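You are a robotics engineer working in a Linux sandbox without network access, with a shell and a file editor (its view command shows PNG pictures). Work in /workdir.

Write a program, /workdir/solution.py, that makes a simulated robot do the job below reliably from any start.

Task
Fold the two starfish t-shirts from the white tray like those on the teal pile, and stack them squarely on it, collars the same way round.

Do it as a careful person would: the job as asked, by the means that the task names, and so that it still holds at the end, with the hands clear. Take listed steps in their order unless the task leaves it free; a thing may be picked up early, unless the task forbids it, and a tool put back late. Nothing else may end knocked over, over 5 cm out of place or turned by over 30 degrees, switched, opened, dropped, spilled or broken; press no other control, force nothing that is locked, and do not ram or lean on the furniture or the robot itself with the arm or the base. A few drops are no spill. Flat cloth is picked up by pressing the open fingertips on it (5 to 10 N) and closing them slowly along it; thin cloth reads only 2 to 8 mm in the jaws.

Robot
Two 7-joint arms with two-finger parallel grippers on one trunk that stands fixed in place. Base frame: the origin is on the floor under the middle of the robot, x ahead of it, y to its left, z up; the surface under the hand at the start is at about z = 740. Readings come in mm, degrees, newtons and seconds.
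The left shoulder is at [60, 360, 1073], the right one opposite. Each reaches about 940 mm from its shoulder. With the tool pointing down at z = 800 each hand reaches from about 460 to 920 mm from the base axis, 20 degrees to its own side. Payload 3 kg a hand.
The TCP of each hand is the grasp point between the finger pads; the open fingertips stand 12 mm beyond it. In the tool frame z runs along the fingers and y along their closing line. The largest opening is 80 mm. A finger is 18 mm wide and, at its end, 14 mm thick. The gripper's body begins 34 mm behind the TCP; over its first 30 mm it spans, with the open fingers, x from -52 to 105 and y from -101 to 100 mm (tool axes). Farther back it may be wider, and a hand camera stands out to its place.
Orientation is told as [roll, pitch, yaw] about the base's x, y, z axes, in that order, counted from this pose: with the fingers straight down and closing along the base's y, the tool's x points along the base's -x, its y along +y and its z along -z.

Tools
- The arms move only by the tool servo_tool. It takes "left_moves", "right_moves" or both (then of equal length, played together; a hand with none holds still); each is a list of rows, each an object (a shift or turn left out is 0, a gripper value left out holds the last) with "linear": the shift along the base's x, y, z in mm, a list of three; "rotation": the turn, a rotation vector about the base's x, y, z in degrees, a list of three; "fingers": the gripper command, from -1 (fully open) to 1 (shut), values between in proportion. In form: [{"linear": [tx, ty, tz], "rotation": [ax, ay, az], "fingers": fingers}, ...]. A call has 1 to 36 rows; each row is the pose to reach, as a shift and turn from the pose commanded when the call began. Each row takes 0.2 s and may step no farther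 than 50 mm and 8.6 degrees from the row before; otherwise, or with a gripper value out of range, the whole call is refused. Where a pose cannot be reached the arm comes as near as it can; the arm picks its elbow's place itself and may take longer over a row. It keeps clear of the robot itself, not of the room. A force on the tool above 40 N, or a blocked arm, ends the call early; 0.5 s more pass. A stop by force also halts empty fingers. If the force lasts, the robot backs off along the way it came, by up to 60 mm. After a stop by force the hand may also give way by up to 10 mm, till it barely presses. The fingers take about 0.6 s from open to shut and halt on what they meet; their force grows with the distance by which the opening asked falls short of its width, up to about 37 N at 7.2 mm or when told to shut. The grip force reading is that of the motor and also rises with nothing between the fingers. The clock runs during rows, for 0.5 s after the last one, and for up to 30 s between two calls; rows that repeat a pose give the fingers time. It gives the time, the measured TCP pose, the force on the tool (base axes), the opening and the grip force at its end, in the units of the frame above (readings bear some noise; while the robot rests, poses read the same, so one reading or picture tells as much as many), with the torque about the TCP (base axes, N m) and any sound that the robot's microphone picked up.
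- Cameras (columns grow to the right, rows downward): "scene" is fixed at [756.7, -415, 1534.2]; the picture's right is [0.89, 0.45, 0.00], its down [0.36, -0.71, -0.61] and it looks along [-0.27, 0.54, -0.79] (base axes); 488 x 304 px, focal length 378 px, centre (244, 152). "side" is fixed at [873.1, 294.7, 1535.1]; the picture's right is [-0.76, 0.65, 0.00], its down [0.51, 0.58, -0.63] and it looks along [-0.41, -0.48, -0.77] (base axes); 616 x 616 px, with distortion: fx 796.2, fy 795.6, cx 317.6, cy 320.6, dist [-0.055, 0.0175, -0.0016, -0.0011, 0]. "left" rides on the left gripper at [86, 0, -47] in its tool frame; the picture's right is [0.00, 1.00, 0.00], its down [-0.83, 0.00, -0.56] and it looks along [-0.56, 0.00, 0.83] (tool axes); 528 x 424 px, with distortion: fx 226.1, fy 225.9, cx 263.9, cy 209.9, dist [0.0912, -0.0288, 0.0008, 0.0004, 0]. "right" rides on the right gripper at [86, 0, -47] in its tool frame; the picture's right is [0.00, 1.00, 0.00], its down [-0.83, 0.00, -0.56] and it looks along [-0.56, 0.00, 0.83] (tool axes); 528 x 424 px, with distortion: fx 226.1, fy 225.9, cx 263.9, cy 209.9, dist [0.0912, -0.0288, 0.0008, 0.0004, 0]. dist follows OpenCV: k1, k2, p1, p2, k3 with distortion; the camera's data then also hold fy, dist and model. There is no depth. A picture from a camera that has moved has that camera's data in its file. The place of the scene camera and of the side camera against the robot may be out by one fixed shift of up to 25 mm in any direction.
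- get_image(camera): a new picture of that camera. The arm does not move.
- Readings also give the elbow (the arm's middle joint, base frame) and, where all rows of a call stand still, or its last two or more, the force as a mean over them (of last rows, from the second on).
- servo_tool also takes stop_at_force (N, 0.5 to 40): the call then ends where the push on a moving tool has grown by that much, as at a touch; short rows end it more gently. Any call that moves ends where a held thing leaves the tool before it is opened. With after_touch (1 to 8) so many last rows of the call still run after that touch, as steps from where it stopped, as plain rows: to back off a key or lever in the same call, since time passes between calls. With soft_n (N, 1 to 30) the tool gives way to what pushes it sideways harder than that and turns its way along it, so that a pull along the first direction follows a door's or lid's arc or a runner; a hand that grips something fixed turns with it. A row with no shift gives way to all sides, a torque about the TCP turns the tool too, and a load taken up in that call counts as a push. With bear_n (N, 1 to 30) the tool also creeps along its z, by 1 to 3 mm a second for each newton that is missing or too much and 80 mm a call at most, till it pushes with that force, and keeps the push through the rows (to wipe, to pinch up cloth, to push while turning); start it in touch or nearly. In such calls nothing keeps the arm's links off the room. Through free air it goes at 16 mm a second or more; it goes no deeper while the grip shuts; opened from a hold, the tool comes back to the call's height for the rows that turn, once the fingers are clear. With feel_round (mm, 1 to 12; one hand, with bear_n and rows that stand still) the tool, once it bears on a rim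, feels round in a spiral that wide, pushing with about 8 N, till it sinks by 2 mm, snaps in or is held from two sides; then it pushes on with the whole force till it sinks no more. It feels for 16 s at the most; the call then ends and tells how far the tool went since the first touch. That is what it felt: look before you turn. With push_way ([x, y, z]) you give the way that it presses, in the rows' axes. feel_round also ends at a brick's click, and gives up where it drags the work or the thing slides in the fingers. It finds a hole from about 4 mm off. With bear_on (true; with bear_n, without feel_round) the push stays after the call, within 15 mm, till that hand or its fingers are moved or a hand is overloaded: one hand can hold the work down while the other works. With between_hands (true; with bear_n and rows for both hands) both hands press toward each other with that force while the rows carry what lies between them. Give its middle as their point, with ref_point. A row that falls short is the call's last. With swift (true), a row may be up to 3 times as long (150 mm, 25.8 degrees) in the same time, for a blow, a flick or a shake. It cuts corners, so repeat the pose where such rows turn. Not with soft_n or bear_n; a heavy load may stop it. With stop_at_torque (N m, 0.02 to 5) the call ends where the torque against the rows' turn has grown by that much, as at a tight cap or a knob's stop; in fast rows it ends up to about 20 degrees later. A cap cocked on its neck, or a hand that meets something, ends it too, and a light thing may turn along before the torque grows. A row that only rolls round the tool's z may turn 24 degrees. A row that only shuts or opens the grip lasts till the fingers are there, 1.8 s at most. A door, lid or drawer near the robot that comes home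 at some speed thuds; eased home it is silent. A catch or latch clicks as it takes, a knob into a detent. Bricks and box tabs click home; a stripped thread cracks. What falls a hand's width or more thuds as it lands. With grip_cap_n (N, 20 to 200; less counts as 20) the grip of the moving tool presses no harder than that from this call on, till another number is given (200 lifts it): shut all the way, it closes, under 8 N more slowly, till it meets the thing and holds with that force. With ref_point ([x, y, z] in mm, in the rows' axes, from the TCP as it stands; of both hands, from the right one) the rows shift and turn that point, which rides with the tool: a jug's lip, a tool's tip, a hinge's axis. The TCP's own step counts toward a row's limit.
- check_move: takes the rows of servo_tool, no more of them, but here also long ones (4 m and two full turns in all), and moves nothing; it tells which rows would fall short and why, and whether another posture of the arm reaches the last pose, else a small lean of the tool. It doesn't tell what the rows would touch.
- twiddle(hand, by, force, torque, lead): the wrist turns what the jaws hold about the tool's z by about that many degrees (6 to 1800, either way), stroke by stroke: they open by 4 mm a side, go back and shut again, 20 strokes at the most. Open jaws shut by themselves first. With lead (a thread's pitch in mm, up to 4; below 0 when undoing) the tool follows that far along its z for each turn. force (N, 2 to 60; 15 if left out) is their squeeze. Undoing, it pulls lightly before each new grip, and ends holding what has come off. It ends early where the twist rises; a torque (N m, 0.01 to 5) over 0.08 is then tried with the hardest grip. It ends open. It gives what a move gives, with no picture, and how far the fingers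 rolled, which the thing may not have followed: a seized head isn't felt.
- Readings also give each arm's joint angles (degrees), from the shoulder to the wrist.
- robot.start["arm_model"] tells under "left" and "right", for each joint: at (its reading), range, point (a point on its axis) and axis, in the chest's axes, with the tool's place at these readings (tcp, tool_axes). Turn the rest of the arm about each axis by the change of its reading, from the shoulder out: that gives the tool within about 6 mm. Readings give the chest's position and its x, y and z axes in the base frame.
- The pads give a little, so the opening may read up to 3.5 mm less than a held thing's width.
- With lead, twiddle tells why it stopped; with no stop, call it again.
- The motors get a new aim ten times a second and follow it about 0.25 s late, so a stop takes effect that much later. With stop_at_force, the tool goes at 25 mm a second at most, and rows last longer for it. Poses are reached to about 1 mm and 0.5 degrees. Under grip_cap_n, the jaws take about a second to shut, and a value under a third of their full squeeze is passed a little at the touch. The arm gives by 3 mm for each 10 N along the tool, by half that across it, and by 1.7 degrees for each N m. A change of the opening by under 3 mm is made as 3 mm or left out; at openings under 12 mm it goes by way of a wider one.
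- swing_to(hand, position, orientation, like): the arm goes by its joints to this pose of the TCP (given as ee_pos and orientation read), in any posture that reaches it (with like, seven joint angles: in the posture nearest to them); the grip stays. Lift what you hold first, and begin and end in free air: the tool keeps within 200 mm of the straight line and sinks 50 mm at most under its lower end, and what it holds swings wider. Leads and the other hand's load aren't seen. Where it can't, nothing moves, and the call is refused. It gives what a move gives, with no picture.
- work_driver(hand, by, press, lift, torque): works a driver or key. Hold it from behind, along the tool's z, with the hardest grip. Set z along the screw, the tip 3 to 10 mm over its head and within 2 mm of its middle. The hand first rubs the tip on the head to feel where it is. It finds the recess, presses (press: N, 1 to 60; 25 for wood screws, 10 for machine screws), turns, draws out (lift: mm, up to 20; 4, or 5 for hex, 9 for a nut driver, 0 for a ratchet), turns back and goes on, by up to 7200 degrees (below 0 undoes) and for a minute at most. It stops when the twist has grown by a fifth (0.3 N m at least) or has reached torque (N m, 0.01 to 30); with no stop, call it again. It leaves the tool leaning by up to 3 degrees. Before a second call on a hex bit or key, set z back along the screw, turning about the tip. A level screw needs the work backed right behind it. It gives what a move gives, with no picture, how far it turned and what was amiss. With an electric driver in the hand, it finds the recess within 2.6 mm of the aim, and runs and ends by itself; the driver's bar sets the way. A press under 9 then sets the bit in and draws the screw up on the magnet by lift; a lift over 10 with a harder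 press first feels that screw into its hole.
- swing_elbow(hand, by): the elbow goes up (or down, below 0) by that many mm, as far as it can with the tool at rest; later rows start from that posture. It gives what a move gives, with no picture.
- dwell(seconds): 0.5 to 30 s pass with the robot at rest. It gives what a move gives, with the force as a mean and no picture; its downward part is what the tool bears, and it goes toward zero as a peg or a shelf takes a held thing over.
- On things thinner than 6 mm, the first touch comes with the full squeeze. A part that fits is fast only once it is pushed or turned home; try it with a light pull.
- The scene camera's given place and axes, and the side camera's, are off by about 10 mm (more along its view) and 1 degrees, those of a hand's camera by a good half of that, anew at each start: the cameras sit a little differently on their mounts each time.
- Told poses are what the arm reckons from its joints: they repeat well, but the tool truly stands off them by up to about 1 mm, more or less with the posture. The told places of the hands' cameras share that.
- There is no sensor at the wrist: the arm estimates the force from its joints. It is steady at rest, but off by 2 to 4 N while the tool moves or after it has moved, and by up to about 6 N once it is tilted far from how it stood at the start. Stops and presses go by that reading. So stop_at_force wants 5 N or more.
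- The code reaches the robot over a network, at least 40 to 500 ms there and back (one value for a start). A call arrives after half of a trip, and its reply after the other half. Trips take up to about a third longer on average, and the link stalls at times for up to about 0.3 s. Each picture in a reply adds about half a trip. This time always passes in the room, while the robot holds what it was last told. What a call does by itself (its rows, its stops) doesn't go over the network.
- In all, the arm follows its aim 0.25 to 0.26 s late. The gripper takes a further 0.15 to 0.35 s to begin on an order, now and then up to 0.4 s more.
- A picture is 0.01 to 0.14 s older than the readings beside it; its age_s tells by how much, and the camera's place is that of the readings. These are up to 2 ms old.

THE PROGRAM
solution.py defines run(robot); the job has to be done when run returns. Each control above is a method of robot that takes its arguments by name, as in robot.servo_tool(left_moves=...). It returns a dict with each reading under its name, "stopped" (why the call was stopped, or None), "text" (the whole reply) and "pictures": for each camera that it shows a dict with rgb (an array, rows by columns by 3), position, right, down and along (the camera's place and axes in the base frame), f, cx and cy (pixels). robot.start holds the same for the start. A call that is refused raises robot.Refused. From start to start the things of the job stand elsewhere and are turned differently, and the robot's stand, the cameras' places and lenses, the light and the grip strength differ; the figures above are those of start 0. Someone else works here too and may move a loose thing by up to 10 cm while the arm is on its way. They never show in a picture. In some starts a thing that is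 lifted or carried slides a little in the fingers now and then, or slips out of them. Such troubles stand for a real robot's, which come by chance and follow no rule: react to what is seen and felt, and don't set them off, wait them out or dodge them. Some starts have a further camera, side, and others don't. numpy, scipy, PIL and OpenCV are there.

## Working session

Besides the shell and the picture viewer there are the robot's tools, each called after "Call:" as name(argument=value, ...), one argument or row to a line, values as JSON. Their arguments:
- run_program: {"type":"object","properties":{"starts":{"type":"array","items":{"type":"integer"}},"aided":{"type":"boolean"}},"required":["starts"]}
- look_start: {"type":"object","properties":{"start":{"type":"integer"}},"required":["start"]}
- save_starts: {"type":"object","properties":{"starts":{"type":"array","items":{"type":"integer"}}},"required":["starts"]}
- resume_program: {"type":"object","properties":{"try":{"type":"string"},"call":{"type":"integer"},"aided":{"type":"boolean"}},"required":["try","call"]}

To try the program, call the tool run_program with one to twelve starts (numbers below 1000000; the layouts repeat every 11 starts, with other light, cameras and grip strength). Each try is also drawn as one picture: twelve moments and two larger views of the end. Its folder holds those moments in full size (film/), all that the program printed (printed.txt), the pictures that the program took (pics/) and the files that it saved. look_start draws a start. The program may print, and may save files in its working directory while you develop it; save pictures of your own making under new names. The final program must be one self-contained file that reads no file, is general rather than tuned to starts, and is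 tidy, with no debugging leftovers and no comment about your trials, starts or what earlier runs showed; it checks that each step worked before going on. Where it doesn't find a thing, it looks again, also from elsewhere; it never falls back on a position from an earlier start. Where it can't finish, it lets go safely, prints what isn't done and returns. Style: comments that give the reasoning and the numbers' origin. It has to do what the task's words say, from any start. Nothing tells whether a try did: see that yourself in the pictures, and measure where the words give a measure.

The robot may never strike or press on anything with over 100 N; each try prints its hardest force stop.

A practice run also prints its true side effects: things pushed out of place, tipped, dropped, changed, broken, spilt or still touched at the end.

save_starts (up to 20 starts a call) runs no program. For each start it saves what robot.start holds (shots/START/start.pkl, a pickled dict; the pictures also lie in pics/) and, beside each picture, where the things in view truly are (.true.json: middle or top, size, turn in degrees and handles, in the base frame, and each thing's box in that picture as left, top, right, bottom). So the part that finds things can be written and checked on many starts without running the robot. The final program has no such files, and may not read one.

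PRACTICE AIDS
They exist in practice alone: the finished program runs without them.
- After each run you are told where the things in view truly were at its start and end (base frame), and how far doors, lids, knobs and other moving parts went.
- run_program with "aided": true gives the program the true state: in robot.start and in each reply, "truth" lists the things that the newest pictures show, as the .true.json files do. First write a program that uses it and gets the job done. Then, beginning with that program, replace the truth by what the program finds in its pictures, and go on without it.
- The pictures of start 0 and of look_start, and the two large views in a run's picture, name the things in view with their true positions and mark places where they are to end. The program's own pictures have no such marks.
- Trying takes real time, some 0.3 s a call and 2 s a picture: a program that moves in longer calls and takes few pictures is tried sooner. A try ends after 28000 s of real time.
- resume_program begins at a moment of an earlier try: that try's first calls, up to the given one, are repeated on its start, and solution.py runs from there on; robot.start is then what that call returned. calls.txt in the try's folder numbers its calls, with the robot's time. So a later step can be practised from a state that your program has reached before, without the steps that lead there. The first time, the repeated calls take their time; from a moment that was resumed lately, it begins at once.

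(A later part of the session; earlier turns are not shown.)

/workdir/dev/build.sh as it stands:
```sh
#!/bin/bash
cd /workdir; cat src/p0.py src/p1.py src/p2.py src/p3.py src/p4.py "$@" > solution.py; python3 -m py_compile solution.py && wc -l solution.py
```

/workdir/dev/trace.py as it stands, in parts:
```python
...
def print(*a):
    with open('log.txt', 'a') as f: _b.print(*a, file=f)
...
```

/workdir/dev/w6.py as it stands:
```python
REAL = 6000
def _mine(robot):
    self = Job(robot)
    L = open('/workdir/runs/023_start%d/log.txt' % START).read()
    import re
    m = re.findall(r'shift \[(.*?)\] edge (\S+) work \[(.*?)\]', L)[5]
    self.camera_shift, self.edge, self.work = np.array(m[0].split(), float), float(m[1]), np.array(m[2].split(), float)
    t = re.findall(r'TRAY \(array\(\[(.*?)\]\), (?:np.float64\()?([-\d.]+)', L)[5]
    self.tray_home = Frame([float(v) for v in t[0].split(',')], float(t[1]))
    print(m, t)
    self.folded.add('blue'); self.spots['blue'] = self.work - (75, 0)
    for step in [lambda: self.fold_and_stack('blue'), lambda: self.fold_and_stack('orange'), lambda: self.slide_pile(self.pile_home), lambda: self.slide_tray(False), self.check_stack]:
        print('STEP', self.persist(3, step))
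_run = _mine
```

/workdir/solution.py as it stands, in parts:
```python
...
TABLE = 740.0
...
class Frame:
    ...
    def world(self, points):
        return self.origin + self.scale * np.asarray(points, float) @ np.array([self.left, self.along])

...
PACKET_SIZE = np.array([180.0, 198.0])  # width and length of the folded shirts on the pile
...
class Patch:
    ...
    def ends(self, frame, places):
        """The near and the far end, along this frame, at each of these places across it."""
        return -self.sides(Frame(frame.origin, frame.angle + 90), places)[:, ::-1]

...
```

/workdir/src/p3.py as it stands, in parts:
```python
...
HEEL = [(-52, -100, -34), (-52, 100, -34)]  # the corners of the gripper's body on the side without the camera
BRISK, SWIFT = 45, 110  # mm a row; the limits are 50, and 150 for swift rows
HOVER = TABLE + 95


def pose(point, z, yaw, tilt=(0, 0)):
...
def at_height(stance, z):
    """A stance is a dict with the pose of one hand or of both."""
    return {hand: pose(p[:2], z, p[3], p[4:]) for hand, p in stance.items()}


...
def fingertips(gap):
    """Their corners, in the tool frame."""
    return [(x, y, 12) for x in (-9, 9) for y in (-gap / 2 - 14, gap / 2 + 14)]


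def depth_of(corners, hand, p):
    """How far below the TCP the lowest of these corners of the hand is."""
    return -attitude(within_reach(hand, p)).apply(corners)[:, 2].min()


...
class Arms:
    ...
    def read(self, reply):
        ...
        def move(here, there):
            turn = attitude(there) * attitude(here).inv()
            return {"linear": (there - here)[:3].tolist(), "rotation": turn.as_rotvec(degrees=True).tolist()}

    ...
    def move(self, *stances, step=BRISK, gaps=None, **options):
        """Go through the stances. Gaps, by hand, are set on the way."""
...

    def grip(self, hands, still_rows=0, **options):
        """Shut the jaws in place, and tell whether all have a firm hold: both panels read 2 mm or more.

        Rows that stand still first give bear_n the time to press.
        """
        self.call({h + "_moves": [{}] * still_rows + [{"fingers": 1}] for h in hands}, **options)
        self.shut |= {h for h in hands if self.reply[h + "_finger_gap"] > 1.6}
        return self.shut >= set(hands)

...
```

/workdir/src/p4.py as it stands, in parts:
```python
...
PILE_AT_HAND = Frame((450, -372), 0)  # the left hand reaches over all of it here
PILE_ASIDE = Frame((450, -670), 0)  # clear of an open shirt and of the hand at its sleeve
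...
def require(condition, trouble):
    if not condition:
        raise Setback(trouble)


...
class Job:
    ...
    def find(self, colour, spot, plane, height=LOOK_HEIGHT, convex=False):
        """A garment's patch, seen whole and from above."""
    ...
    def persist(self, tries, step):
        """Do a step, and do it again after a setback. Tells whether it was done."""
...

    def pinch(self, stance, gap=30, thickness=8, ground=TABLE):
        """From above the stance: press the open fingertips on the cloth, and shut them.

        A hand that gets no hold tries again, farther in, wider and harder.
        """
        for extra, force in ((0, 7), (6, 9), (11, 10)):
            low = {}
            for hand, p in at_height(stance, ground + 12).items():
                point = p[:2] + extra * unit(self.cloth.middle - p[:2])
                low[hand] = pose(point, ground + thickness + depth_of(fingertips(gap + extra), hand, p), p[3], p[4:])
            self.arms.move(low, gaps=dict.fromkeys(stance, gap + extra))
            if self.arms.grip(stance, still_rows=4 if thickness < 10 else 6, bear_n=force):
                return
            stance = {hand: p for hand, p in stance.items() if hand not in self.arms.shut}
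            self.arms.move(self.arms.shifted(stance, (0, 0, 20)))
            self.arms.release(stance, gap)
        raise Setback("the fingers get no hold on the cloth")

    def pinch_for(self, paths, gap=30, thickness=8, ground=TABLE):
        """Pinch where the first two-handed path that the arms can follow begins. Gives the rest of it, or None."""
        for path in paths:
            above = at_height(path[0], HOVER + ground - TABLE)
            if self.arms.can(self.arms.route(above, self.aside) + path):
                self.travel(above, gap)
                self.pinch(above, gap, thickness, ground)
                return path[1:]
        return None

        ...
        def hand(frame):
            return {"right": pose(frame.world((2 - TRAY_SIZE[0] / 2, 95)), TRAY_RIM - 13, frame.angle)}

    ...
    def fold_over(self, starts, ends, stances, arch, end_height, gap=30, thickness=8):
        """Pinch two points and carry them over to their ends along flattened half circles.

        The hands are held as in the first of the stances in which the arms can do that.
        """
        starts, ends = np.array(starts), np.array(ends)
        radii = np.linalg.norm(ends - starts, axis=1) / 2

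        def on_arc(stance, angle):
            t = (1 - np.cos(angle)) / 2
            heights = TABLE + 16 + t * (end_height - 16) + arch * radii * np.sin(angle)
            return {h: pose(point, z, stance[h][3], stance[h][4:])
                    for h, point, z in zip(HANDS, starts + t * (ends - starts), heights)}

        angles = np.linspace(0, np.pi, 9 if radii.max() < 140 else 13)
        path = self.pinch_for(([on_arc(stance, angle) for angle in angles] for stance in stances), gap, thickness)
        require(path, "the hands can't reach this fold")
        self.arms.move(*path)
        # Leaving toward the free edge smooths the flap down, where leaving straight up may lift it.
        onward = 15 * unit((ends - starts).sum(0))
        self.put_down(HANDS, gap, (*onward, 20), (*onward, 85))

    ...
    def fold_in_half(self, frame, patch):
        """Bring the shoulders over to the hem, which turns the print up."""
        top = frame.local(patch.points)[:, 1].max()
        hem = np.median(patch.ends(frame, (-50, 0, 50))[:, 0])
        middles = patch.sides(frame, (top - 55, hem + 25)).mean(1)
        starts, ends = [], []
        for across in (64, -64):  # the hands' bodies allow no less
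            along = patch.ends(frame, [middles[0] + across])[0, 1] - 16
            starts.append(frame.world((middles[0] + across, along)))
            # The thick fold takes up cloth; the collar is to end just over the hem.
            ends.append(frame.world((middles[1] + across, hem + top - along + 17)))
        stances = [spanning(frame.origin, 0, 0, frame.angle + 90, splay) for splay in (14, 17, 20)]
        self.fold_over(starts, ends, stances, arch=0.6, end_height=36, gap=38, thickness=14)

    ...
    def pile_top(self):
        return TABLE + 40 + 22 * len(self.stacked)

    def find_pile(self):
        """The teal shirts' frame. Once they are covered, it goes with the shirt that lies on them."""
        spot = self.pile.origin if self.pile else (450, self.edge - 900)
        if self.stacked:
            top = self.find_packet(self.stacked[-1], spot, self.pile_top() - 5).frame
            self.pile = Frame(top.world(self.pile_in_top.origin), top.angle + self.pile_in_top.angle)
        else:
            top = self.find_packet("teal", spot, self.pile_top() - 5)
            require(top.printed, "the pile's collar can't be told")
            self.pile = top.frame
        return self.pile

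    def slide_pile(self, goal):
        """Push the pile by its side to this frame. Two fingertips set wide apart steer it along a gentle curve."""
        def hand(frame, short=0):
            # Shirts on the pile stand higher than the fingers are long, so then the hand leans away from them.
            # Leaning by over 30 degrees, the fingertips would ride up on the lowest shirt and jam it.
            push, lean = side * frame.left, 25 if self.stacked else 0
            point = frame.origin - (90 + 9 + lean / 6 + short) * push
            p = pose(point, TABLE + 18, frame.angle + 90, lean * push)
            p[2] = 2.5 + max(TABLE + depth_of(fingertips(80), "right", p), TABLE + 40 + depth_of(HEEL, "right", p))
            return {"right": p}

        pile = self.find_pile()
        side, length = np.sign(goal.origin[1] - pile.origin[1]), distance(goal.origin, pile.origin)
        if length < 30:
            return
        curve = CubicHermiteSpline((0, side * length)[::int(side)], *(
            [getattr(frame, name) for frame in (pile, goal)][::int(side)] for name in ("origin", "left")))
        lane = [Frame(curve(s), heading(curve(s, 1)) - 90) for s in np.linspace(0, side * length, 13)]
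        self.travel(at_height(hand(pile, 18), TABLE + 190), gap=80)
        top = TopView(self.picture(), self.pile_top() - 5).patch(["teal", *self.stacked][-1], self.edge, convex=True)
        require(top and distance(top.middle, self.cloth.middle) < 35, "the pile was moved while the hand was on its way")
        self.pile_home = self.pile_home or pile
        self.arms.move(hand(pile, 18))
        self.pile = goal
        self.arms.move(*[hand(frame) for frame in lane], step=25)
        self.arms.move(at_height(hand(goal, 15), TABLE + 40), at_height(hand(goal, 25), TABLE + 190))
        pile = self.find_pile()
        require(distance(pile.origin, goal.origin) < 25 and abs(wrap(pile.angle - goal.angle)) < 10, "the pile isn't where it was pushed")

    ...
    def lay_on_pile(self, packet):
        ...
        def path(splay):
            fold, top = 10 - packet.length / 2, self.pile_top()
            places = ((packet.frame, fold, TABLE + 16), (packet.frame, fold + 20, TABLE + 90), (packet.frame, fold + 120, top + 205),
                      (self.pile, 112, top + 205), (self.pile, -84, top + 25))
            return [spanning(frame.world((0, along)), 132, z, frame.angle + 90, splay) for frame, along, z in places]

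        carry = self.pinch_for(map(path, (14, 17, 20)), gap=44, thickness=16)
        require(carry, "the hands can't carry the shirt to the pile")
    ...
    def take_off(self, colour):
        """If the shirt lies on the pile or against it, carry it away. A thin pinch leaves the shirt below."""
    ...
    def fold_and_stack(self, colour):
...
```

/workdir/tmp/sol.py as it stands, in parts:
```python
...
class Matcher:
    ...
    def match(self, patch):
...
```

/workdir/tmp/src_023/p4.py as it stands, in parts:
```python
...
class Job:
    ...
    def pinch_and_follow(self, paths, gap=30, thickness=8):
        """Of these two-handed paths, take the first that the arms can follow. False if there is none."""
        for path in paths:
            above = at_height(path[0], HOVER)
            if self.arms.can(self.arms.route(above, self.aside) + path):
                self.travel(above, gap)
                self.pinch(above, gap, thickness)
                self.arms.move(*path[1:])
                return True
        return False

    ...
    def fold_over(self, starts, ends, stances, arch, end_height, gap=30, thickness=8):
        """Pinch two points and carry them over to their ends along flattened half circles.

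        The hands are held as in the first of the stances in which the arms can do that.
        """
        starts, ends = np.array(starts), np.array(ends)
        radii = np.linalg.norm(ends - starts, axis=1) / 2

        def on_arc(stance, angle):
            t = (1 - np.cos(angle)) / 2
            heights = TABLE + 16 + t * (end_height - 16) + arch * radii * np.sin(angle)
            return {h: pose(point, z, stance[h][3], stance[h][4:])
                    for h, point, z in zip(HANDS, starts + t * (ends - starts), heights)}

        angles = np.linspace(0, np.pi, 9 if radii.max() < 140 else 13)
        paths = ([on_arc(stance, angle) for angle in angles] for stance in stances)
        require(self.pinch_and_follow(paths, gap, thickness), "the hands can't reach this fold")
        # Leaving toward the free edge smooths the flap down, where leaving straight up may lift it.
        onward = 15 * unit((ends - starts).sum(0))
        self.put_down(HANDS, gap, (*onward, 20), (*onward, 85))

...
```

View /workdir/tmp/a.png

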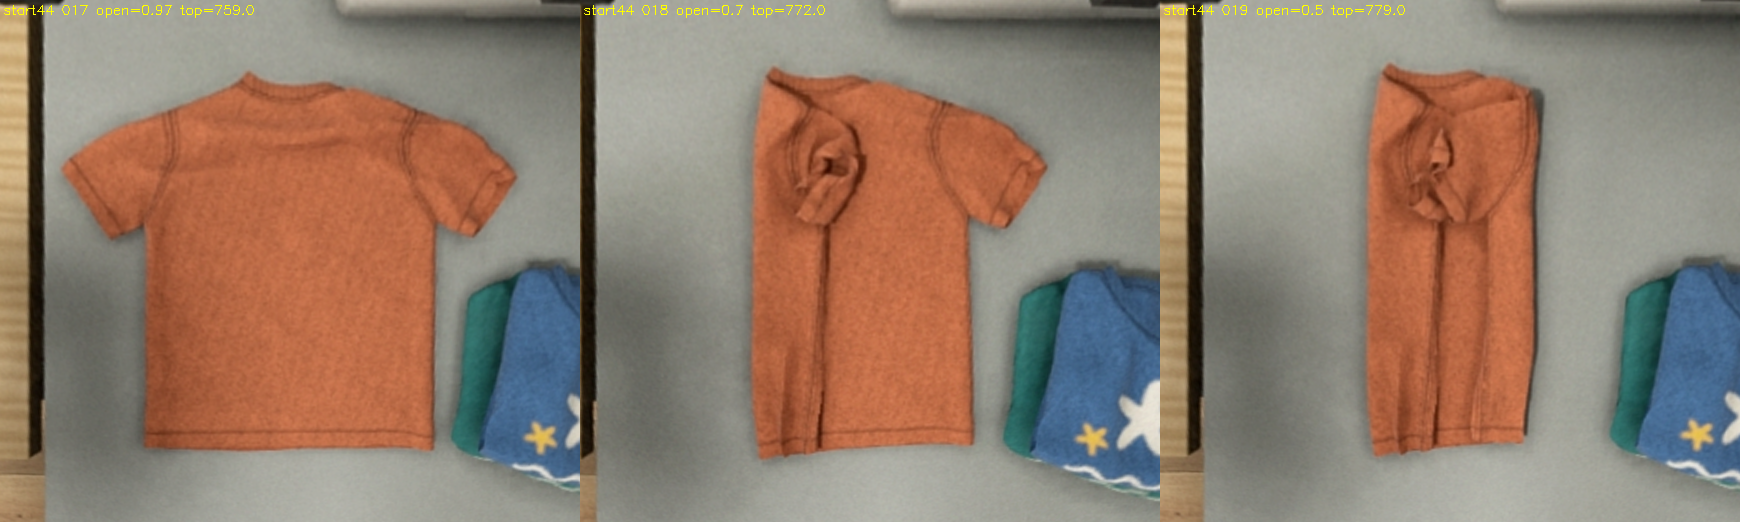

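```bash
cd /workdir; sed -n 218,268p runs/032_start44/log.txt | grep -v ">>\|  T " | cut -c1-220 | sed 's/J=[^]]*]//g'; echo; for f in runs/023_*/log.txt; do echo $f; grep -h "BODY\|PACKET" $f | grep -v "\-14[0-9], -14[0-9], -14[0-9], -14[0-9], -1[6-9]" | cut -c1-150 | head -12; done 2>/dev/null | grep -v "ang=.*171x\|fill=0.8" | head -110
```

```text
111 fold_over/pinch_for          n= 4 t=486.0 dt=4.1 real=4 |l [380, -75, 835] F=[1, 0, 1] g=30.4  |r [642, -2, 836] F=[0, 0, -1] g=30.1 
112 _pi/pinch                    n= 2 t=487.2 dt=1.2 real=3 |l [380, -75, 761] F=[0, 0, 1] g=30.4  |r [642, -1, 762] F=[0, -2, 1] g=30.1 
113 _pi/pinch                    n= 5 t=493.8 dt=6.6 real=34 |l [381, -76, 755] F=[2, 1, 7] g=3.6  |r [642, -2, 756] F=[0, -3, 7] g=1.6 
114 _pi/pinch                    n= 1 t=494.7 dt=0.9 real=6 |r [640, -2, 772] F=[0, -1, -1] g=1.6 
115 _pi/pinch                    n= 1 t=496.0 dt=1.3 real=9 |r [641, -2, 772] F=[0, -1, 0] g=29.6 
116 _pi/pinch                    n= 1 t=497.5 dt=1.5 real=6 |r [639, -7, 761] F=[0, -2, 0] g=35.6 
117 _pi/pinch                    n= 5 t=500.5 dt=3.0 real=14 |r [640, -7, 755] F=[-2, -3, 10] g=2.3 
118 fold_side/fold_over          n= 8 t=502.9 dt=2.4 real=14 |l [379, -156, 763] F=[1, 0, 2] g=3.6  |r [639, -215, 761] F=[0, -1, 0] g=2.3 
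119 fold_over/put_down           n= 1 t=504.2 dt=1.3 real=7 |l [379, -155, 763] F=[1, 0, 1] g=29.6  |r [639, -215, 761] F=[0, -2, -1] g=30.2 
120 fold_over/put_down           n= 3 t=505.5 dt=1.3 real=6 |l [380, -171, 848] F=[1, 0, 0] g=29.6  |r [638, -230, 845] F=[0, -2, -1] g=30.2 
121 fold/find                    n= 3 t=507.8 dt=2.3 real=5 |l [409, 128, 974] F=[0, 1, 0] g=29.6  |r [573, -204, 1144] F=[-1, -2, 0] g=80.0 
  VIEW 18 orange area=82 at [ 550. -234.] cut=False open=0.7 top=772.0
  BODY True [ 366. -199.] 0.6 [[-135, -136, -135, -133, -180, -210, -163], [77, 80, 78, 77, 76, 74, 71]] top 373
  CAN True 30 
124 fold_over/pinch_for          n= 5 t=511.1 dt=3.3 real=3 |l [386, -321, 835] F=[1, 0, 0] g=29.6  |r [644, -386, 836] F=[0, -2, -1] g=29.8 
125 _pi/pinch                    n= 2 t=512.5 dt=1.4 real=6 |l [386, -321, 762] F=[2, 0, 0] g=29.6  |r [644, -388, 761] F=[0, -1, 0] g=29.8 
126 _pi/pinch                    n= 5 t=519.0 dt=6.5 real=65 |l [388, -322, 756] F=[-1, 2, 7] g=3.5  |r [644, -387, 755] F=[0, 0, 7] g=3.2 
127 fold_side/fold_over          n= 8 t=521.4 dt=2.4 real=21 |l [384, -254, 762] F=[0, 0, 4] g=3.5  |r [640, -202, 764] F=[-1, -2, 1] g=3.1 
128 fold_over/put_down           n= 1 t=522.7 dt=1.3 real=10 |l [384, -253, 762] F=[1, 1, 1] g=29.5  |r [641, -202, 762] F=[0, -2, 1] g=30.0 
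129 fold_over/put_down           n= 3 t=524.0 dt=1.3 real=7 |l [385, -238, 846] F=[1, 0, 2] g=29.5  |r [640, -187, 847] F=[1, -2, -1] g=30.1 
130 fold/find                    n= 4 t=525.9 dt=1.9 real=2 |l [409, 127, 975] F=[0, 0, 0] g=29.5  |r [572, -202, 1145] F=[0, -2, -2] g=80.0 
  VIEW 19 orange area=58 at [ 546. -207.] cut=False open=0.5 top=779.0
  BODY True [ 364. -203.] -1.7 [[-72, -79, -81, -80, -76, -77, -77], [76, 80, 79, 80, 82, 81, 79]] top 372
  CAN True 59 
133 fold_over/pinch_for          n= 5 t=529.1 dt=3.2 real=2 |l [722, -149, 834] F=[0, 0, -1] g=37.5  |r [702, -277, 834] F=[-2, -1, 0] g=38.1 
134 _pi/pinch                    n= 2 t=530.4 dt=1.3 real=4 |l [722, -150, 775] F=[-1, 1, -1] g=37.5  |r [702, -276, 768] F=[0, -1, -1] g=38.1 
135 _pi/pinch                    n= 7 t=533.5 dt=3.1 real=21 |l [725, -155, 760] F=[0, 3, 5] g=1.9  |r [703, -273, 758] F=[0, -2, 7] g=3.3 
136 fold_in_half/fold_over       n=12 t=536.8 dt=3.3 real=28 |l [398, -138, 773] F=[0, 1, 1] g=1.9  |r [410, -266, 772] F=[-1, -1, 1] g=3.3 

runs/023_start38/log.txt
  PACKET at [ 493. -321.] ang=-27.0 233x165 fill=0.924 over=11 printed=False
  PACKET at [ 493. -322.] ang=-26.3 232x166 fill=0.911 over=9 printed=False
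  PACKET at [ 567. -207.] ang=1.5 382x252 fill=0.904 over=27 printed=False
  BODY True [ 336. -204.] 0.2 [[-82, -83, -83, -83, -83, -85, -88], [82, 83, 83, 83, 85, 85, 82]] top 382
  PACKET at [ 439. -202.] ang=179.3 172x172 fill=0.992 over=0 printed=True
  PACKET at [ 460. -842.] ang=-4.2 166x187 fill=0.972 over=2 printed=True
  PACKET at [ 459. -842.] ang=-4.2 167x188 fill=0.967 over=1 printed=True
runs/023_start39/log.txt
  PACKET at [ 505. -247.] ang=-33.1 193x197 fill=0.937 over=8 printed=False
runs/023_start40/log.txt
  BODY True [ 338. -204.] 0.3 [[-82, -80, -80, -83, -83, -85, -85], [80, 80, 82, 81, 81, 83, 83]] top 383
  PACKET at [ 427. -204.] ang=-179.0 168x191 fill=0.964 over=1 printed=True
  PACKET at [ 444. -865.] ang=20.4 169x185 fill=0.964 over=3 printed=True
  BODY True [ 342. -209.] 2.8 [[-135, -143, -141, -142, -190, -221, -163], [142, 140, 141, 143, 170, 216, 184]] top 379
  BODY True [ 336. -199.] 1.4 [[-136, -143, -142, -141, -189, -222, -169], [83, 85, 84, 87, 90, 90, 91]] top 381
  BODY True [ 336. -209.] 1.4 [[-81, -81, -80, -81, -84, -86, -89], [77, 80, 80, 81, 82, 81, 79]] top 383
  PACKET at [ 594. -206.] ang=-0.9 168x243 fill=0.975 over=0 printed=False
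  PACKET at [ 600. -205.] ang=-0.7 166x242 fill=0.980 over=1 printed=False
  PACKET at [ 598. -201.] ang=0.7 166x246 fill=0.980 over=1 printed=False
runs/023_start41/log.txt
  BODY True [ 340. -213.] 0.7 [[-138, -138, -139, -140, -192, -227, -177], [82, 82, 83, 85, 84, 85, 85]] top 381
  BODY True [ 340. -222.] 0.0 [[-82, -82, -82, -84, -86, -90, -92], [80, 82, 82, 82, 80, 78, 74]] top 380
  PACKET at [ 434. -958.] ang=9.1 172x186 fill=0.940 over=0 printed=True
  PACKET at [ 436. -221.] ang=-179.3 172x185 fill=0.964 over=-1 printed=True
  PACKET at [ 442. -964.] ang=8.1 166x195 fill=0.941 over=3 printed=True
  PACKET at [ 355. -391.] ang=-124.9 285x191 fill=0.780 over=13 printed=True
  BODY True [ 344. -213.] 0.1 [[-139, -139, -140, -140, -176, -188, -158], [141, 139, 141, 138, 190, 216, 168]] top 364
  BODY True [ 336. -210.] 1.1 [[-129, -132, -132, -133, -174, -183, -150], [71, 73, 78, 79, 78, 75, 76]] top 377
  BODY True [ 333. -219.] 1.0 [[-78, -78, -81, -84, -83, -82, -83], [77, 78, 83, 84, 83, 80, 81]] top 376
  PACKET at [ 442. -964.] ang=7.9 166x195 fill=0.944 over=3 printed=True
runs/023_start42/log.txt
  BODY True [ 334. -106.] -2.2 [[-85, -85, -85, -85, -85, -83, -83], [84, 84, 85, 85, 85, 83, 83]] top 387
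  PACKET at [ 451. -731.] ang=23.1 170x185 fill=0.944 over=2 printed=True
  PACKET at [ 435. -107.] ang=178.3 176x174 fill=0.976 over=0 printed=True
  PACKET at [ 463. -728.] ang=30.7 170x185 fill=0.910 over=5 printed=True
runs/023_start43/log.txt
  BODY True [ 340. -176.] -0.3 [[-142, -142, -139, -141, -195, -229, -180], [142, 140, 141, 141, 185, 213, 182]] top 384
  BODY True [ 334. -168.] 0.1 [[-140, -138, -138, -140, -198, -230, -182], [82, 82, 84, 84, 84, 82, 80]] top 386
  BODY True [ 334. -176.] -0.6 [[-80, -78, -81, -83, -84, -88, -89], [76, 80, 81, 83, 82, 78, 77]] top 384
  PACKET at [ 618. -176.] ang=1.2 168x214 fill=0.968 over=0 printed=False
  BODY True [ 334. -171.] -0.5 [[-83, -83, -86, -88, -89, -89, -93], [81, 85, 86, 88, 87, 87, 86]] top 382
  PACKET at [ 464. -891.] ang=16.6 172x185 fill=0.942 over=1 printed=True
  PACKET at [ 422. -175.] ang=178.3 184x174 fill=0.955 over=-0 printed=True
  BODY True [ 344. -172.] 1.3 [[-138, -141, -141, -140, -187, -200, -161], [142, 141, 140, 141, 189, 210, 179]] top 368
  BODY True [ 340. -161.] -0.3 [[-137, -139, -136, -134, -178, -200, -163], [81, 81, 80, 78, 80, 80, 81]] top 372
runs/023_start44/log.txt
  BODY True [ 334. -205.] 1.8 [[-84, -85, -87, -88, -86, -87, -87], [81, 85, 88, 88, 87, 85, 83]] top 383
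  PACKET at [ 480. -885.] ang=16.0 172x186 fill=0.943 over=1 printed=True
  PACKET at [ 425. -207.] ang=-179.3 178x178 fill=0.952 over=1 printed=True
  PACKET at [ 486. -890.] ang=16.3 170x186 fill=0.940 over=0 printed=True
runs/023_start45/log.txt
  BODY True [ 337. -155.] -1.1 [[-138, -141, -142, -141, -180, -218, -183], [84, 85, 86, 87, 84, 85, 84]] top 384
  BODY True [ 336. -160.] -2.1 [[-85, -89, -90, -92, -90, -90, -85], [85, 87, 91, 92, 92, 92, 92]] top 384
  PACKET at [ 413. -931.] ang=17.5 173x188 fill=0.941 over=0 printed=True
  PACKET at [ 434. -161.] ang=178.1 190x191 fill=0.931 over=-0 printed=True
  PACKET at [ 415. -935.] ang=27.6 182x184 fill=0.907 over=7 printed=True
runs/023_start46/log.txt
  BODY True [ 331. -226.] 0.3 [[-85, -87, -87, -85, -88, -90, -92], [85, 87, 85, 87, 86, 84, 80]] top 383
  PACKET at [ 407. -977.] ang=5.6 173x186 fill=0.945 over=0 printed=True
  PACKET at [ 433. -224.] ang=-178.2 176x175 fill=0.978 over=1 printed=True
  PACKET at [ 418. -983.] ang=7.0 172x188 fill=0.933 over=4 printed=True
  PACKET at [ 331. -417.] ang=-125.3 302x241 fill=0.754 over=25 printed=True
runs/023_start47/log.txt
  BODY True [ 343. -214.] -2.2 [[-139, -141, -142, -142, -197, -212, -172], [83, 85, 85, 87, 85, 81, 77]] top 382
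  BODY False [ 343. -214.] -2.2 [[-91, -90, -94, -94, -94, -96, -96], [73, 75, 77, 77, 73, 65, 57]] top 381
  PACKET at [ 586. -238.] ang=-5.4 169x263 fill=0.959 over=2 printed=False
  BODY True [ 332. -219.] 0.9 [[-78, -83, -83, -82, -83, -80, -78], [80, 81, 81, 84, 83, 82, 82]] top 385
  PACKET at [ 428. -214.] ang=-177.5 173x170 fill=0.966 over=2 printed=True
  PACKET at [ 452. -958.] ang=-35.6 169x191 fill=0.946 over=-0 printed=True
  PACKET at [ 453. -957.] ang=-35.5 170x191 fill=0.945 over=-0 printed=True
runs/023_start48/log.txt
  BODY True [ 337. -118.] -6.3 [[-82, -83, -85, -84, -84, -86, -88], [83, 83, 83, 84, 86, 85, 86]] top 381
  PACKET at [ 434. -127.] ang=170.0 180x168 fill=0.968 over=0 printed=True
  PACKET at [523. -17.] ang=4.2 305x133 fill=0.912 over=9 printed=False
runs/023_start49/log.txt
  PACKET at [ 491. -327.] ang=-25.5 221x166 fill=0.909 over=14 printed=False
  PACKET at [ 523. -207.] ang=-3.4 273x277 fill=0.934 over=3 printed=False
  BODY True [ 346. -192.] -4.8 [[-136, -140, -138, -134, -175, -194, -157], [141, 137, 136, 136, 188, 216, 160]] top 374
  BODY True [ 341. -181.] -6.2 [[-83, -83, -84, -90, -87, -90, -86], [80, 82, 86, 88, 88, 88, 85]] top 373
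  PACKET at [ 423. -187.] ang=173.6 186x192 fill=0.932 over=4 printed=True
  PACKET at [ 452. -843.] ang=0.8 174x182 fill=0.936 over=2 printed=True
```

```bash
cd /workdir; cat > tmp/folds.py <<'E'
import re,glob,sys,json
import numpy as np
for w in sys.argv[1:]:
  for lf in sorted(glob.glob(f'runs/{w}_*/log.txt')):
    col=None; rows=[]; np_=0; gaps=[]; s=''
    for l in open(lf):
        m=re.match(r'  VIEW (\d+) (\w+)',l)
        if m: v,col=m[1],m[2]
        m=re.match(r'  FLAT True ov=\S+ s=(\S+)',l)
        if m: s=m[1]; print(); print(lf.split('/')[1],col,'v',v,'s',s,end=' ')
        if '/pinch ' in l and ('n= 5' in l or 'n= 7' in l): gaps.append('/'.join(re.findall(r'g=([\d.]+)',l)))
        m=re.match(r'  BODY (\w+) \[(.*?)\] (\S+) (\[\[.*\]\]) top (\d+)',l)
        if m:
            a=np.array(json.loads(m[4])); w_=a[1]-a[0]
            if w_[2]>260: print('top',m[5],end=' | ')
            elif w_[2]>195: print(gaps,'hem',w_[:2].mean().round(),'mid',w_[3],'topL',a[1][5:].mean()+143+a[0][:4].mean(),end=' | ')
            else: print(gaps,'hem',w_[:2].mean(),'mid',w_[3],'top',w_[5:].mean(),end=' | ')
            gaps=[]
        m=re.match(r'  PACKET at .*ang=(\S+) (\S+) fill=(\S+) over=(\S+)',l)
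        if m and col!='teal' and s: print(gaps if gaps else '',m[2],end=' '); gaps=[]
        if l.startswith('Setback'): s=''
print()
E
python3 tmp/folds.py 018 019 020 021 022 023 032 | cut -c1-230
```

```text
023_start38 blue v 35 s 0.989 top 376 | ['2.7/3.7'] hem 235.0 mid 230 topL 83.5 | ['3.7/4.4'] hem 165.0 mid 166 top 170.0 | ['2.0/2.7'] 172x172 ['3.7'] 166x187  170x170  167x188  172x190 
023_start38 orange v 58 s 0.978 top 374 | ['2.4/3.7'] hem 228.0 mid 224 topL 88.0 | ['2.7/3.1'] hem 174.0 mid 173 top 172.0 | ['3.1/2.7'] 167x187  180x169 
023_start40 blue v 10 s 0.985 top 381 | ['2.6/4.6'] hem 229.0 mid 228 topL 88.25 | ['4.2/2.9'] hem 161.0 mid 164 top 168.0 | ['3.5/3.4'] 168x191 ['3.8'] 169x185  171x171 
023_start40 orange v 25 s 0.984 top 379 | ['2.2/3.0'] hem 224.0 mid 228 topL 93.0 | ['4.0/3.8'] hem 159.5 mid 162 top 167.5 | 
023_start40 orange v 41 s 0.988 top 379 | ['2.6/2.6'] hem 228.0 mid 234 topL 88.5 | ['3.4/3.7'] hem 164.0 mid 171 top 172.0 | ['2.2/1.3'] 170x186  178x190 ['3.7'] 174x178 
023_start41 blue v 12 s 0.980 top 377 | ['3.8/4.3'] hem 220.0 mid 225 topL 89.25 | ['2.6/2.4'] hem 163.0 mid 166 top 167.0 | ['2.7/1.8'] 172x185 ['3.7'] 166x195  169x168 
023_start41 orange v 35 s 0.966 top 364 | ['3.5/3.5'] hem 202.0 mid 212 topL 87.0 | ['3.8/4.6'] hem 155.5 mid 168 top 163.0 | ['3.4/2.6'] 166x195  174x182 
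023_start42 blue v 11 s 0.983 top 379 | ['2.5/2.2'] hem 229.0 mid 228 topL 85.5 | ['3.8/4.0'] hem 169.0 mid 170 top 166.0 | ['2.4/4.0'] 176x174 ['3.3'] 171x184  170x170  170x188  174x192 
023_start42 orange v 44 s 0.973 top 373 | ['3.8/3.8'] hem 220.0 mid 225 topL 85.75 | ['3.6/4.2'] hem 162.0 mid 166 top 161.5 | ['2.5/3.4'] 170x185  170x169 ['3.4'] 153x183 
023_start43 blue v 9 s 0.987 top 384 | ['3.1/3.1'] hem 221.0 mid 224 topL 85.0 | ['3.5/2.4'] hem 157.0 mid 166 top 166.0 | 
023_start43 blue v 28 s 0.980 top 377 | ['2.4/3.5'] hem 236.0 mid 234 topL 86.25 | ['3.5/3.1'] hem 166.0 mid 176 top 177.5 | ['3.1/2.8'] 184x174 ['3.5'] 177x194  170x169 
023_start43 orange v 43 s 0.973 top 368 | ['2.4/3.1'] hem 219.0 mid 212 topL 87.0 | ['3.1/4.2'] hem 165.5 mid 158 top 162.0 | ['2.1/2.4'] 177x194  174x176 ['3.5'] 162x174 
023_start44 blue v 9 s 0.980 top 378 | ['2.4/3.7'] hem 224.0 mid 232 topL 86.5 | ['3.3/3.9'] hem 167.5 mid 176 top 171.0 | ['4.0/3.1'] 178x178 ['3.4'] 170x186  170x165 
023_start45 blue v 19 s 0.984 top 378 | ['3.6/2.4'] hem 224.0 mid 228 topL 87.0 | ['2.4/2.8'] hem 173.0 mid 184 top 179.5 | ['3.2/4.2'] 190x191 ['4.0'] 182x184  170x167 
023_start46 blue v 9 s 0.984 top 379 | ['3.4/4.0'] hem 230.0 mid 230 topL 85.75 | ['2.8/3.7'] hem 172.0 mid 172 top 173.0 | ['3.4/4.0'] 176x175 ['3.7'] 172x188  170x165 
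023_start47 blue v 10 s 0.983 top 376 | ['2.5/3.0'] hem 224.0 mid 229 topL 81.0 | ['4.0/3.6'] hem 164.5 mid 171 top 157.0 | 
023_start47 blue v 22 s 0.986 top 377 | ['2.4/2.9'] hem 228.0 mid 230 topL 86.0 | ['5.0/4.3'] hem 161.0 mid 166 top 161.0 | ['4.0/1.9'] 173x170 ['3.8'] 169x191  170x170  170x191  171x189 
023_start47 orange v 41 s 0.977 top 376 | ['2.4/3.6'] hem 227.0 mid 234 topL 90.0 | 
023_start47 orange v 49 s 0.976 top 378 | ['2.4/3.6'] hem 228.0 mid 230 topL 86.5 | ['2.9/2.9'] hem 163.0 mid 171 top 166.0 | ['3.1/3.4'] 169x190  172x187 ['6.5'] 169x173 
023_start48 blue v 11 s 0.993 top 383 | ['2.3/3.4'] hem 228.0 mid 228 topL 91.5 | ['3.0/1.9'] hem 165.5 mid 168 top 172.5 | ['3.4/2.3'] 180x168 ['3.8'] 175x197  171x171 
023_start49 blue v 38 s 0.967 top 374 | ['2.2/2.9'] hem 234.0 mid 230 topL 82.5 | ['3.5/3.8'] hem 164.0 mid 178 top 174.5 | ['3.2/3.5'] 186x192 ['3.8'] 174x182  170x167 
032_start44 orange v 17 s 0.976 top 368 | ['3.6/1.6', '2.3'] hem 214.0 mid 210 topL 80.75 | ['3.5/3.2'] hem 153.5 mid 160 top 157.0 | ['1.9/3.3'] 170x183 ['4.0'] 170x178  180x197 
```

```bash
cd /workdir; python3 - <<'E'
p='src/p4.py'; s=open(p).read()
def rep(a,b,cnt=1):
    global s
    assert s.count(a)==cnt,(a,s.count(a))
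    s=s.replace(a,b)
rep('''            p[2] = 2.5 + max(TABLE + depth_of(fingertips(80), "right", p), TABLE + 40 + depth_of(HEEL, "right", p))
''','''            # They have to reach the lowest shirt, or the pile shears. Pushing to the left, the heel is over the pile.
            p[2] = TABLE + 2.5 + max(depth_of(fingertips(80), "right", p), 40 * (side > 0) + depth_of(HEEL, "right", p))
''')
rep('''    def find_pile(self):
        """The teal shirts' frame. Once they are covered, it goes with the shirt that lies on them."""
        spot = self.pile.origin if self.pile else (450, self.edge - 900)
''','''    def find_pile(self, spot):
        """The teal shirts' frame. Once they are covered, it goes with the shirt that lies on them."""
''')
rep('''        pile = self.find_pile()
        side, length''','''        pile = self.find_pile(self.pile.origin if self.pile else (450, self.edge - 900))
        side, length''')
rep('''        self.pile = goal
        self.arms.move(*[hand(frame) for frame in lane], step=25)''','''        self.arms.move(*[hand(frame) for frame in lane], step=25)''')
rep('''        pile = self.find_pile()
        require(''','''        pile = self.find_pile(goal.origin)
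        require(''')
rep('''            # The thick fold takes up cloth; the collar is to end just over the hem.
            ends.append(frame.world((middles[1] + across, hem + top - along + 17)))
''','''            # The collar's tips end just past the hem, which makes the packet as long as those on the pile.
            ends.append(frame.world((middles[1] + across, hem + top - along + 4)))
''')
rep('''            fold, top = 10 - packet.length / 2, self.pile_top()
            places = ((packet.frame, fold, TABLE + 16), (packet.frame, fold + 20, TABLE + 90), (packet.frame, fold + 120, top + 205),
                      (self.pile, 112, top + 205), (self.pile, -84, top + 25))
''','''            fold, top = 10 - packet.length / 2, self.pile_top()
            # The folded edge comes to lie 16 mm past the fingers. A packet that seems short may yet fall open.
            end = 16 - (packet.length + PACKET_SIZE[1]) / 4
            places = ((packet.frame, fold, TABLE + 16), (packet.frame, fold + 20, TABLE + 90), (packet.frame, fold + 120, top + 205),
                      (self.pile, end + 196, top + 205), (self.pile, end, top + 25))
''')
rep('''    def pinch(self, stance, gap=30, thickness=8, ground=TABLE):
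        """From above the stance: press the open fingertips on the cloth, and shut them.

        A hand that gets no hold tries again, farther in, wider and harder.
''','''    def pinch(self, stance, gap=30, thickness=8, ground=TABLE, least=FIRM):
        """From above the stance: press the open fingertips on the cloth, and shut them.

        A hand that gets less than the least between its jaws tries again, farther in, wider and harder.
''')
rep('''self.arms.grip(stance, still_rows''','''self.arms.grip(stance, least, still_rows''')
rep('''    def pinch_for(self, paths, gap=30, thickness=8, ground=TABLE):
''','''    def pinch_for(self, paths, gap=30, **options):
''')
rep('''            above = at_height(path[0], HOVER + ground - TABLE)
''','''            above = at_height(path[0], HOVER)
''')
rep('''                self.pinch(above, gap, thickness, ground)
''','''                self.pinch(above, gap, **options)
''')
rep('''        path = self.pinch_for(([on_arc(stance, angle) for angle in angles] for stance in stances), gap, thickness)
''','''        paths = ([on_arc(stance, angle) for angle in angles] for stance in stances)
        # One panel will bear a flap, and pinching again would draw the shirt askew.
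        path = self.pinch_for(paths, gap, thickness=thickness, least=1.1)
''')
open(p,'w').write(s)
p='src/p3.py'; s=open(p).read()
rep('''    def grip(self, hands, still_rows=0, **options):
        """Shut the jaws in place, and tell whether all have a firm hold: both panels read 2 mm or more.
''','''    def grip(self, hands, least=FIRM, still_rows=0, **options):
        """Shut the jaws in place, and tell whether all have hold of something thicker than the least.
''')
rep('''self.reply[h + "_finger_gap"] > 1.6}''','''self.reply[h + "_finger_gap"] > least}''')
rep('''HOVER = TABLE + 95
''','''HOVER = TABLE + 95
FIRM = 1.6  # in the jaws, one panel of a shirt reads less than this and both read 2 mm or more
''')
open(p,'w').write(s)
E
dev/build.sh dev/trace.py; python3 -m pyflakes solution.py 2>/dev/null | head; cat tmp/lib.py | head -20
```

```text
1351 solution.py
import sys,glob,json,pickle,re,os
exec(open('/workdir/src/p0.py').read()+open('/workdir/src/p1.py').read()+open('/workdir/src/p2.py').read())
def load(f,shift=np.zeros(3)):
    d=json.load(open(f[:-4]+'.json')); d['rgb']=cv2.imread(f)[...,::-1].copy()
    for k in ('position','right','down','along','dist'): d[k]=np.array(d[k],float)
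    d['axes']=np.array([d['right'],d['down'],d['along']])
    d['position']=d['position']-shift@np.array([d['right'],d['down'],d['along']])
    return d
def calibrate(fs,ymax):
    shift=np.zeros(3)
    for it in range(2):
        ps=[load(f,shift) for f in fs]; ts=[TopView(p,TRAY_RIM).tray(ymax) for p in ps]
        axes=[np.array([p['right'][:2],p['down'][:2]]).T for p in ps]
        shift[:2]+=np.linalg.solve(axes[0]-axes[1],ts[0].origin-ts[1].origin)
        shift[2]+=(ps[0]['position'][2]-TRAY_RIM)*(1/np.mean([t.scale for t in ts])-1)
        print('  ',[(t.origin.round(1),round(t.angle,1),round(t.scale,3)) for t in ts],shift.round(1))
    return shift
```

```bash
cd /workdir; python3 - <<'E'
p='dev/w6.py'; s=open(p).read()
a=s.index("    for step in [")
s=s[:a]+'''    def off():
        self.stacked.pop(); self.take_off('blue'); self.find('blue', self.work, TABLE + 20)
    for step in [lambda: self.fold_and_stack('blue'), lambda: self.slide_pile(PILE_ASIDE), lambda: self.slide_pile(PILE_AT_HAND), self.check_stack, off, lambda: self.slide_pile(PILE_ASIDE)]:
        ok = self.persist(1, step); print('STEP', ok)
        if not ok: break
_run = _mine
'''
open(p,'w').write(s)
E
dev/build.sh dev/trace.py dev/w6.py
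```

```text
1368 solution.py
```

Call:
resume_program(
  try="023_start44",
  call=99,
  aided=true,
)

```text
start 44: the program ran to its end; ended at 367 s after 76 calls; force stops 0; side effects: tee pile was pushed out of place; picture: runs/033_start44/film.png
truly, at the start (base frame, mm): orange t-shirt middle [366.0, -182.0, 780.0], its own corners (two of the hem, then the upper outer ends) [[451.0, -178.0, 751.0], [374.0, -150.0, 746.0], [308.0, -102.0, 747.0], [383.0, -265.0, 751.0]], the middle of its top edge [281.0, -203.0, 755.0], 19% lying open; blue t-shirt middle [805.0, -101.0, 770.0], its own corners (two of the hem, then the upper outer ends) [[844.0, -67.0, 742.0], [849.0, -128.0, 741.0], [840.0, -174.0, 741.0], [767.0, -81.0, 741.0]], the middle of its top edge [834.0, -152.0, 768.0], 20% lying open; t-shirt tray middle [452.0, -193.0, 762.0], turned -102.0 degrees; blue gift tray middle [608.0, 340.0, 755.0], turned -90.0 degrees
truly, at the end (base frame, mm): orange t-shirt middle [876.0, -340.0, 776.0], its own corners (two of the hem, then the upper outer ends) [[901.0, -428.0, 750.0], [914.0, -345.0, 746.0], [942.0, -262.0, 748.0], [800.0, -379.0, 750.0]], the middle of its top edge [839.0, -264.0, 754.0], 19% lying open; blue t-shirt middle [592.0, -127.0, 770.0], its own corners (two of the hem, then the upper outer ends) [[599.0, -75.0, 742.0], [539.0, -159.0, 742.0], [662.0, -127.0, 741.0], [613.0, -122.0, 746.0]], the middle of its top edge [668.0, -102.0, 748.0], 22% lying open; folded teal t-shirt middle [439.0, -374.0, 770.0], turned -87.0 degrees; folded teal t-shirt middle [440.0, -375.0, 750.0], turned -88.0 degrees; blue gift tray middle [608.0, 340.0, 755.0], turned -90.0 degrees
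end 366.9 528
```

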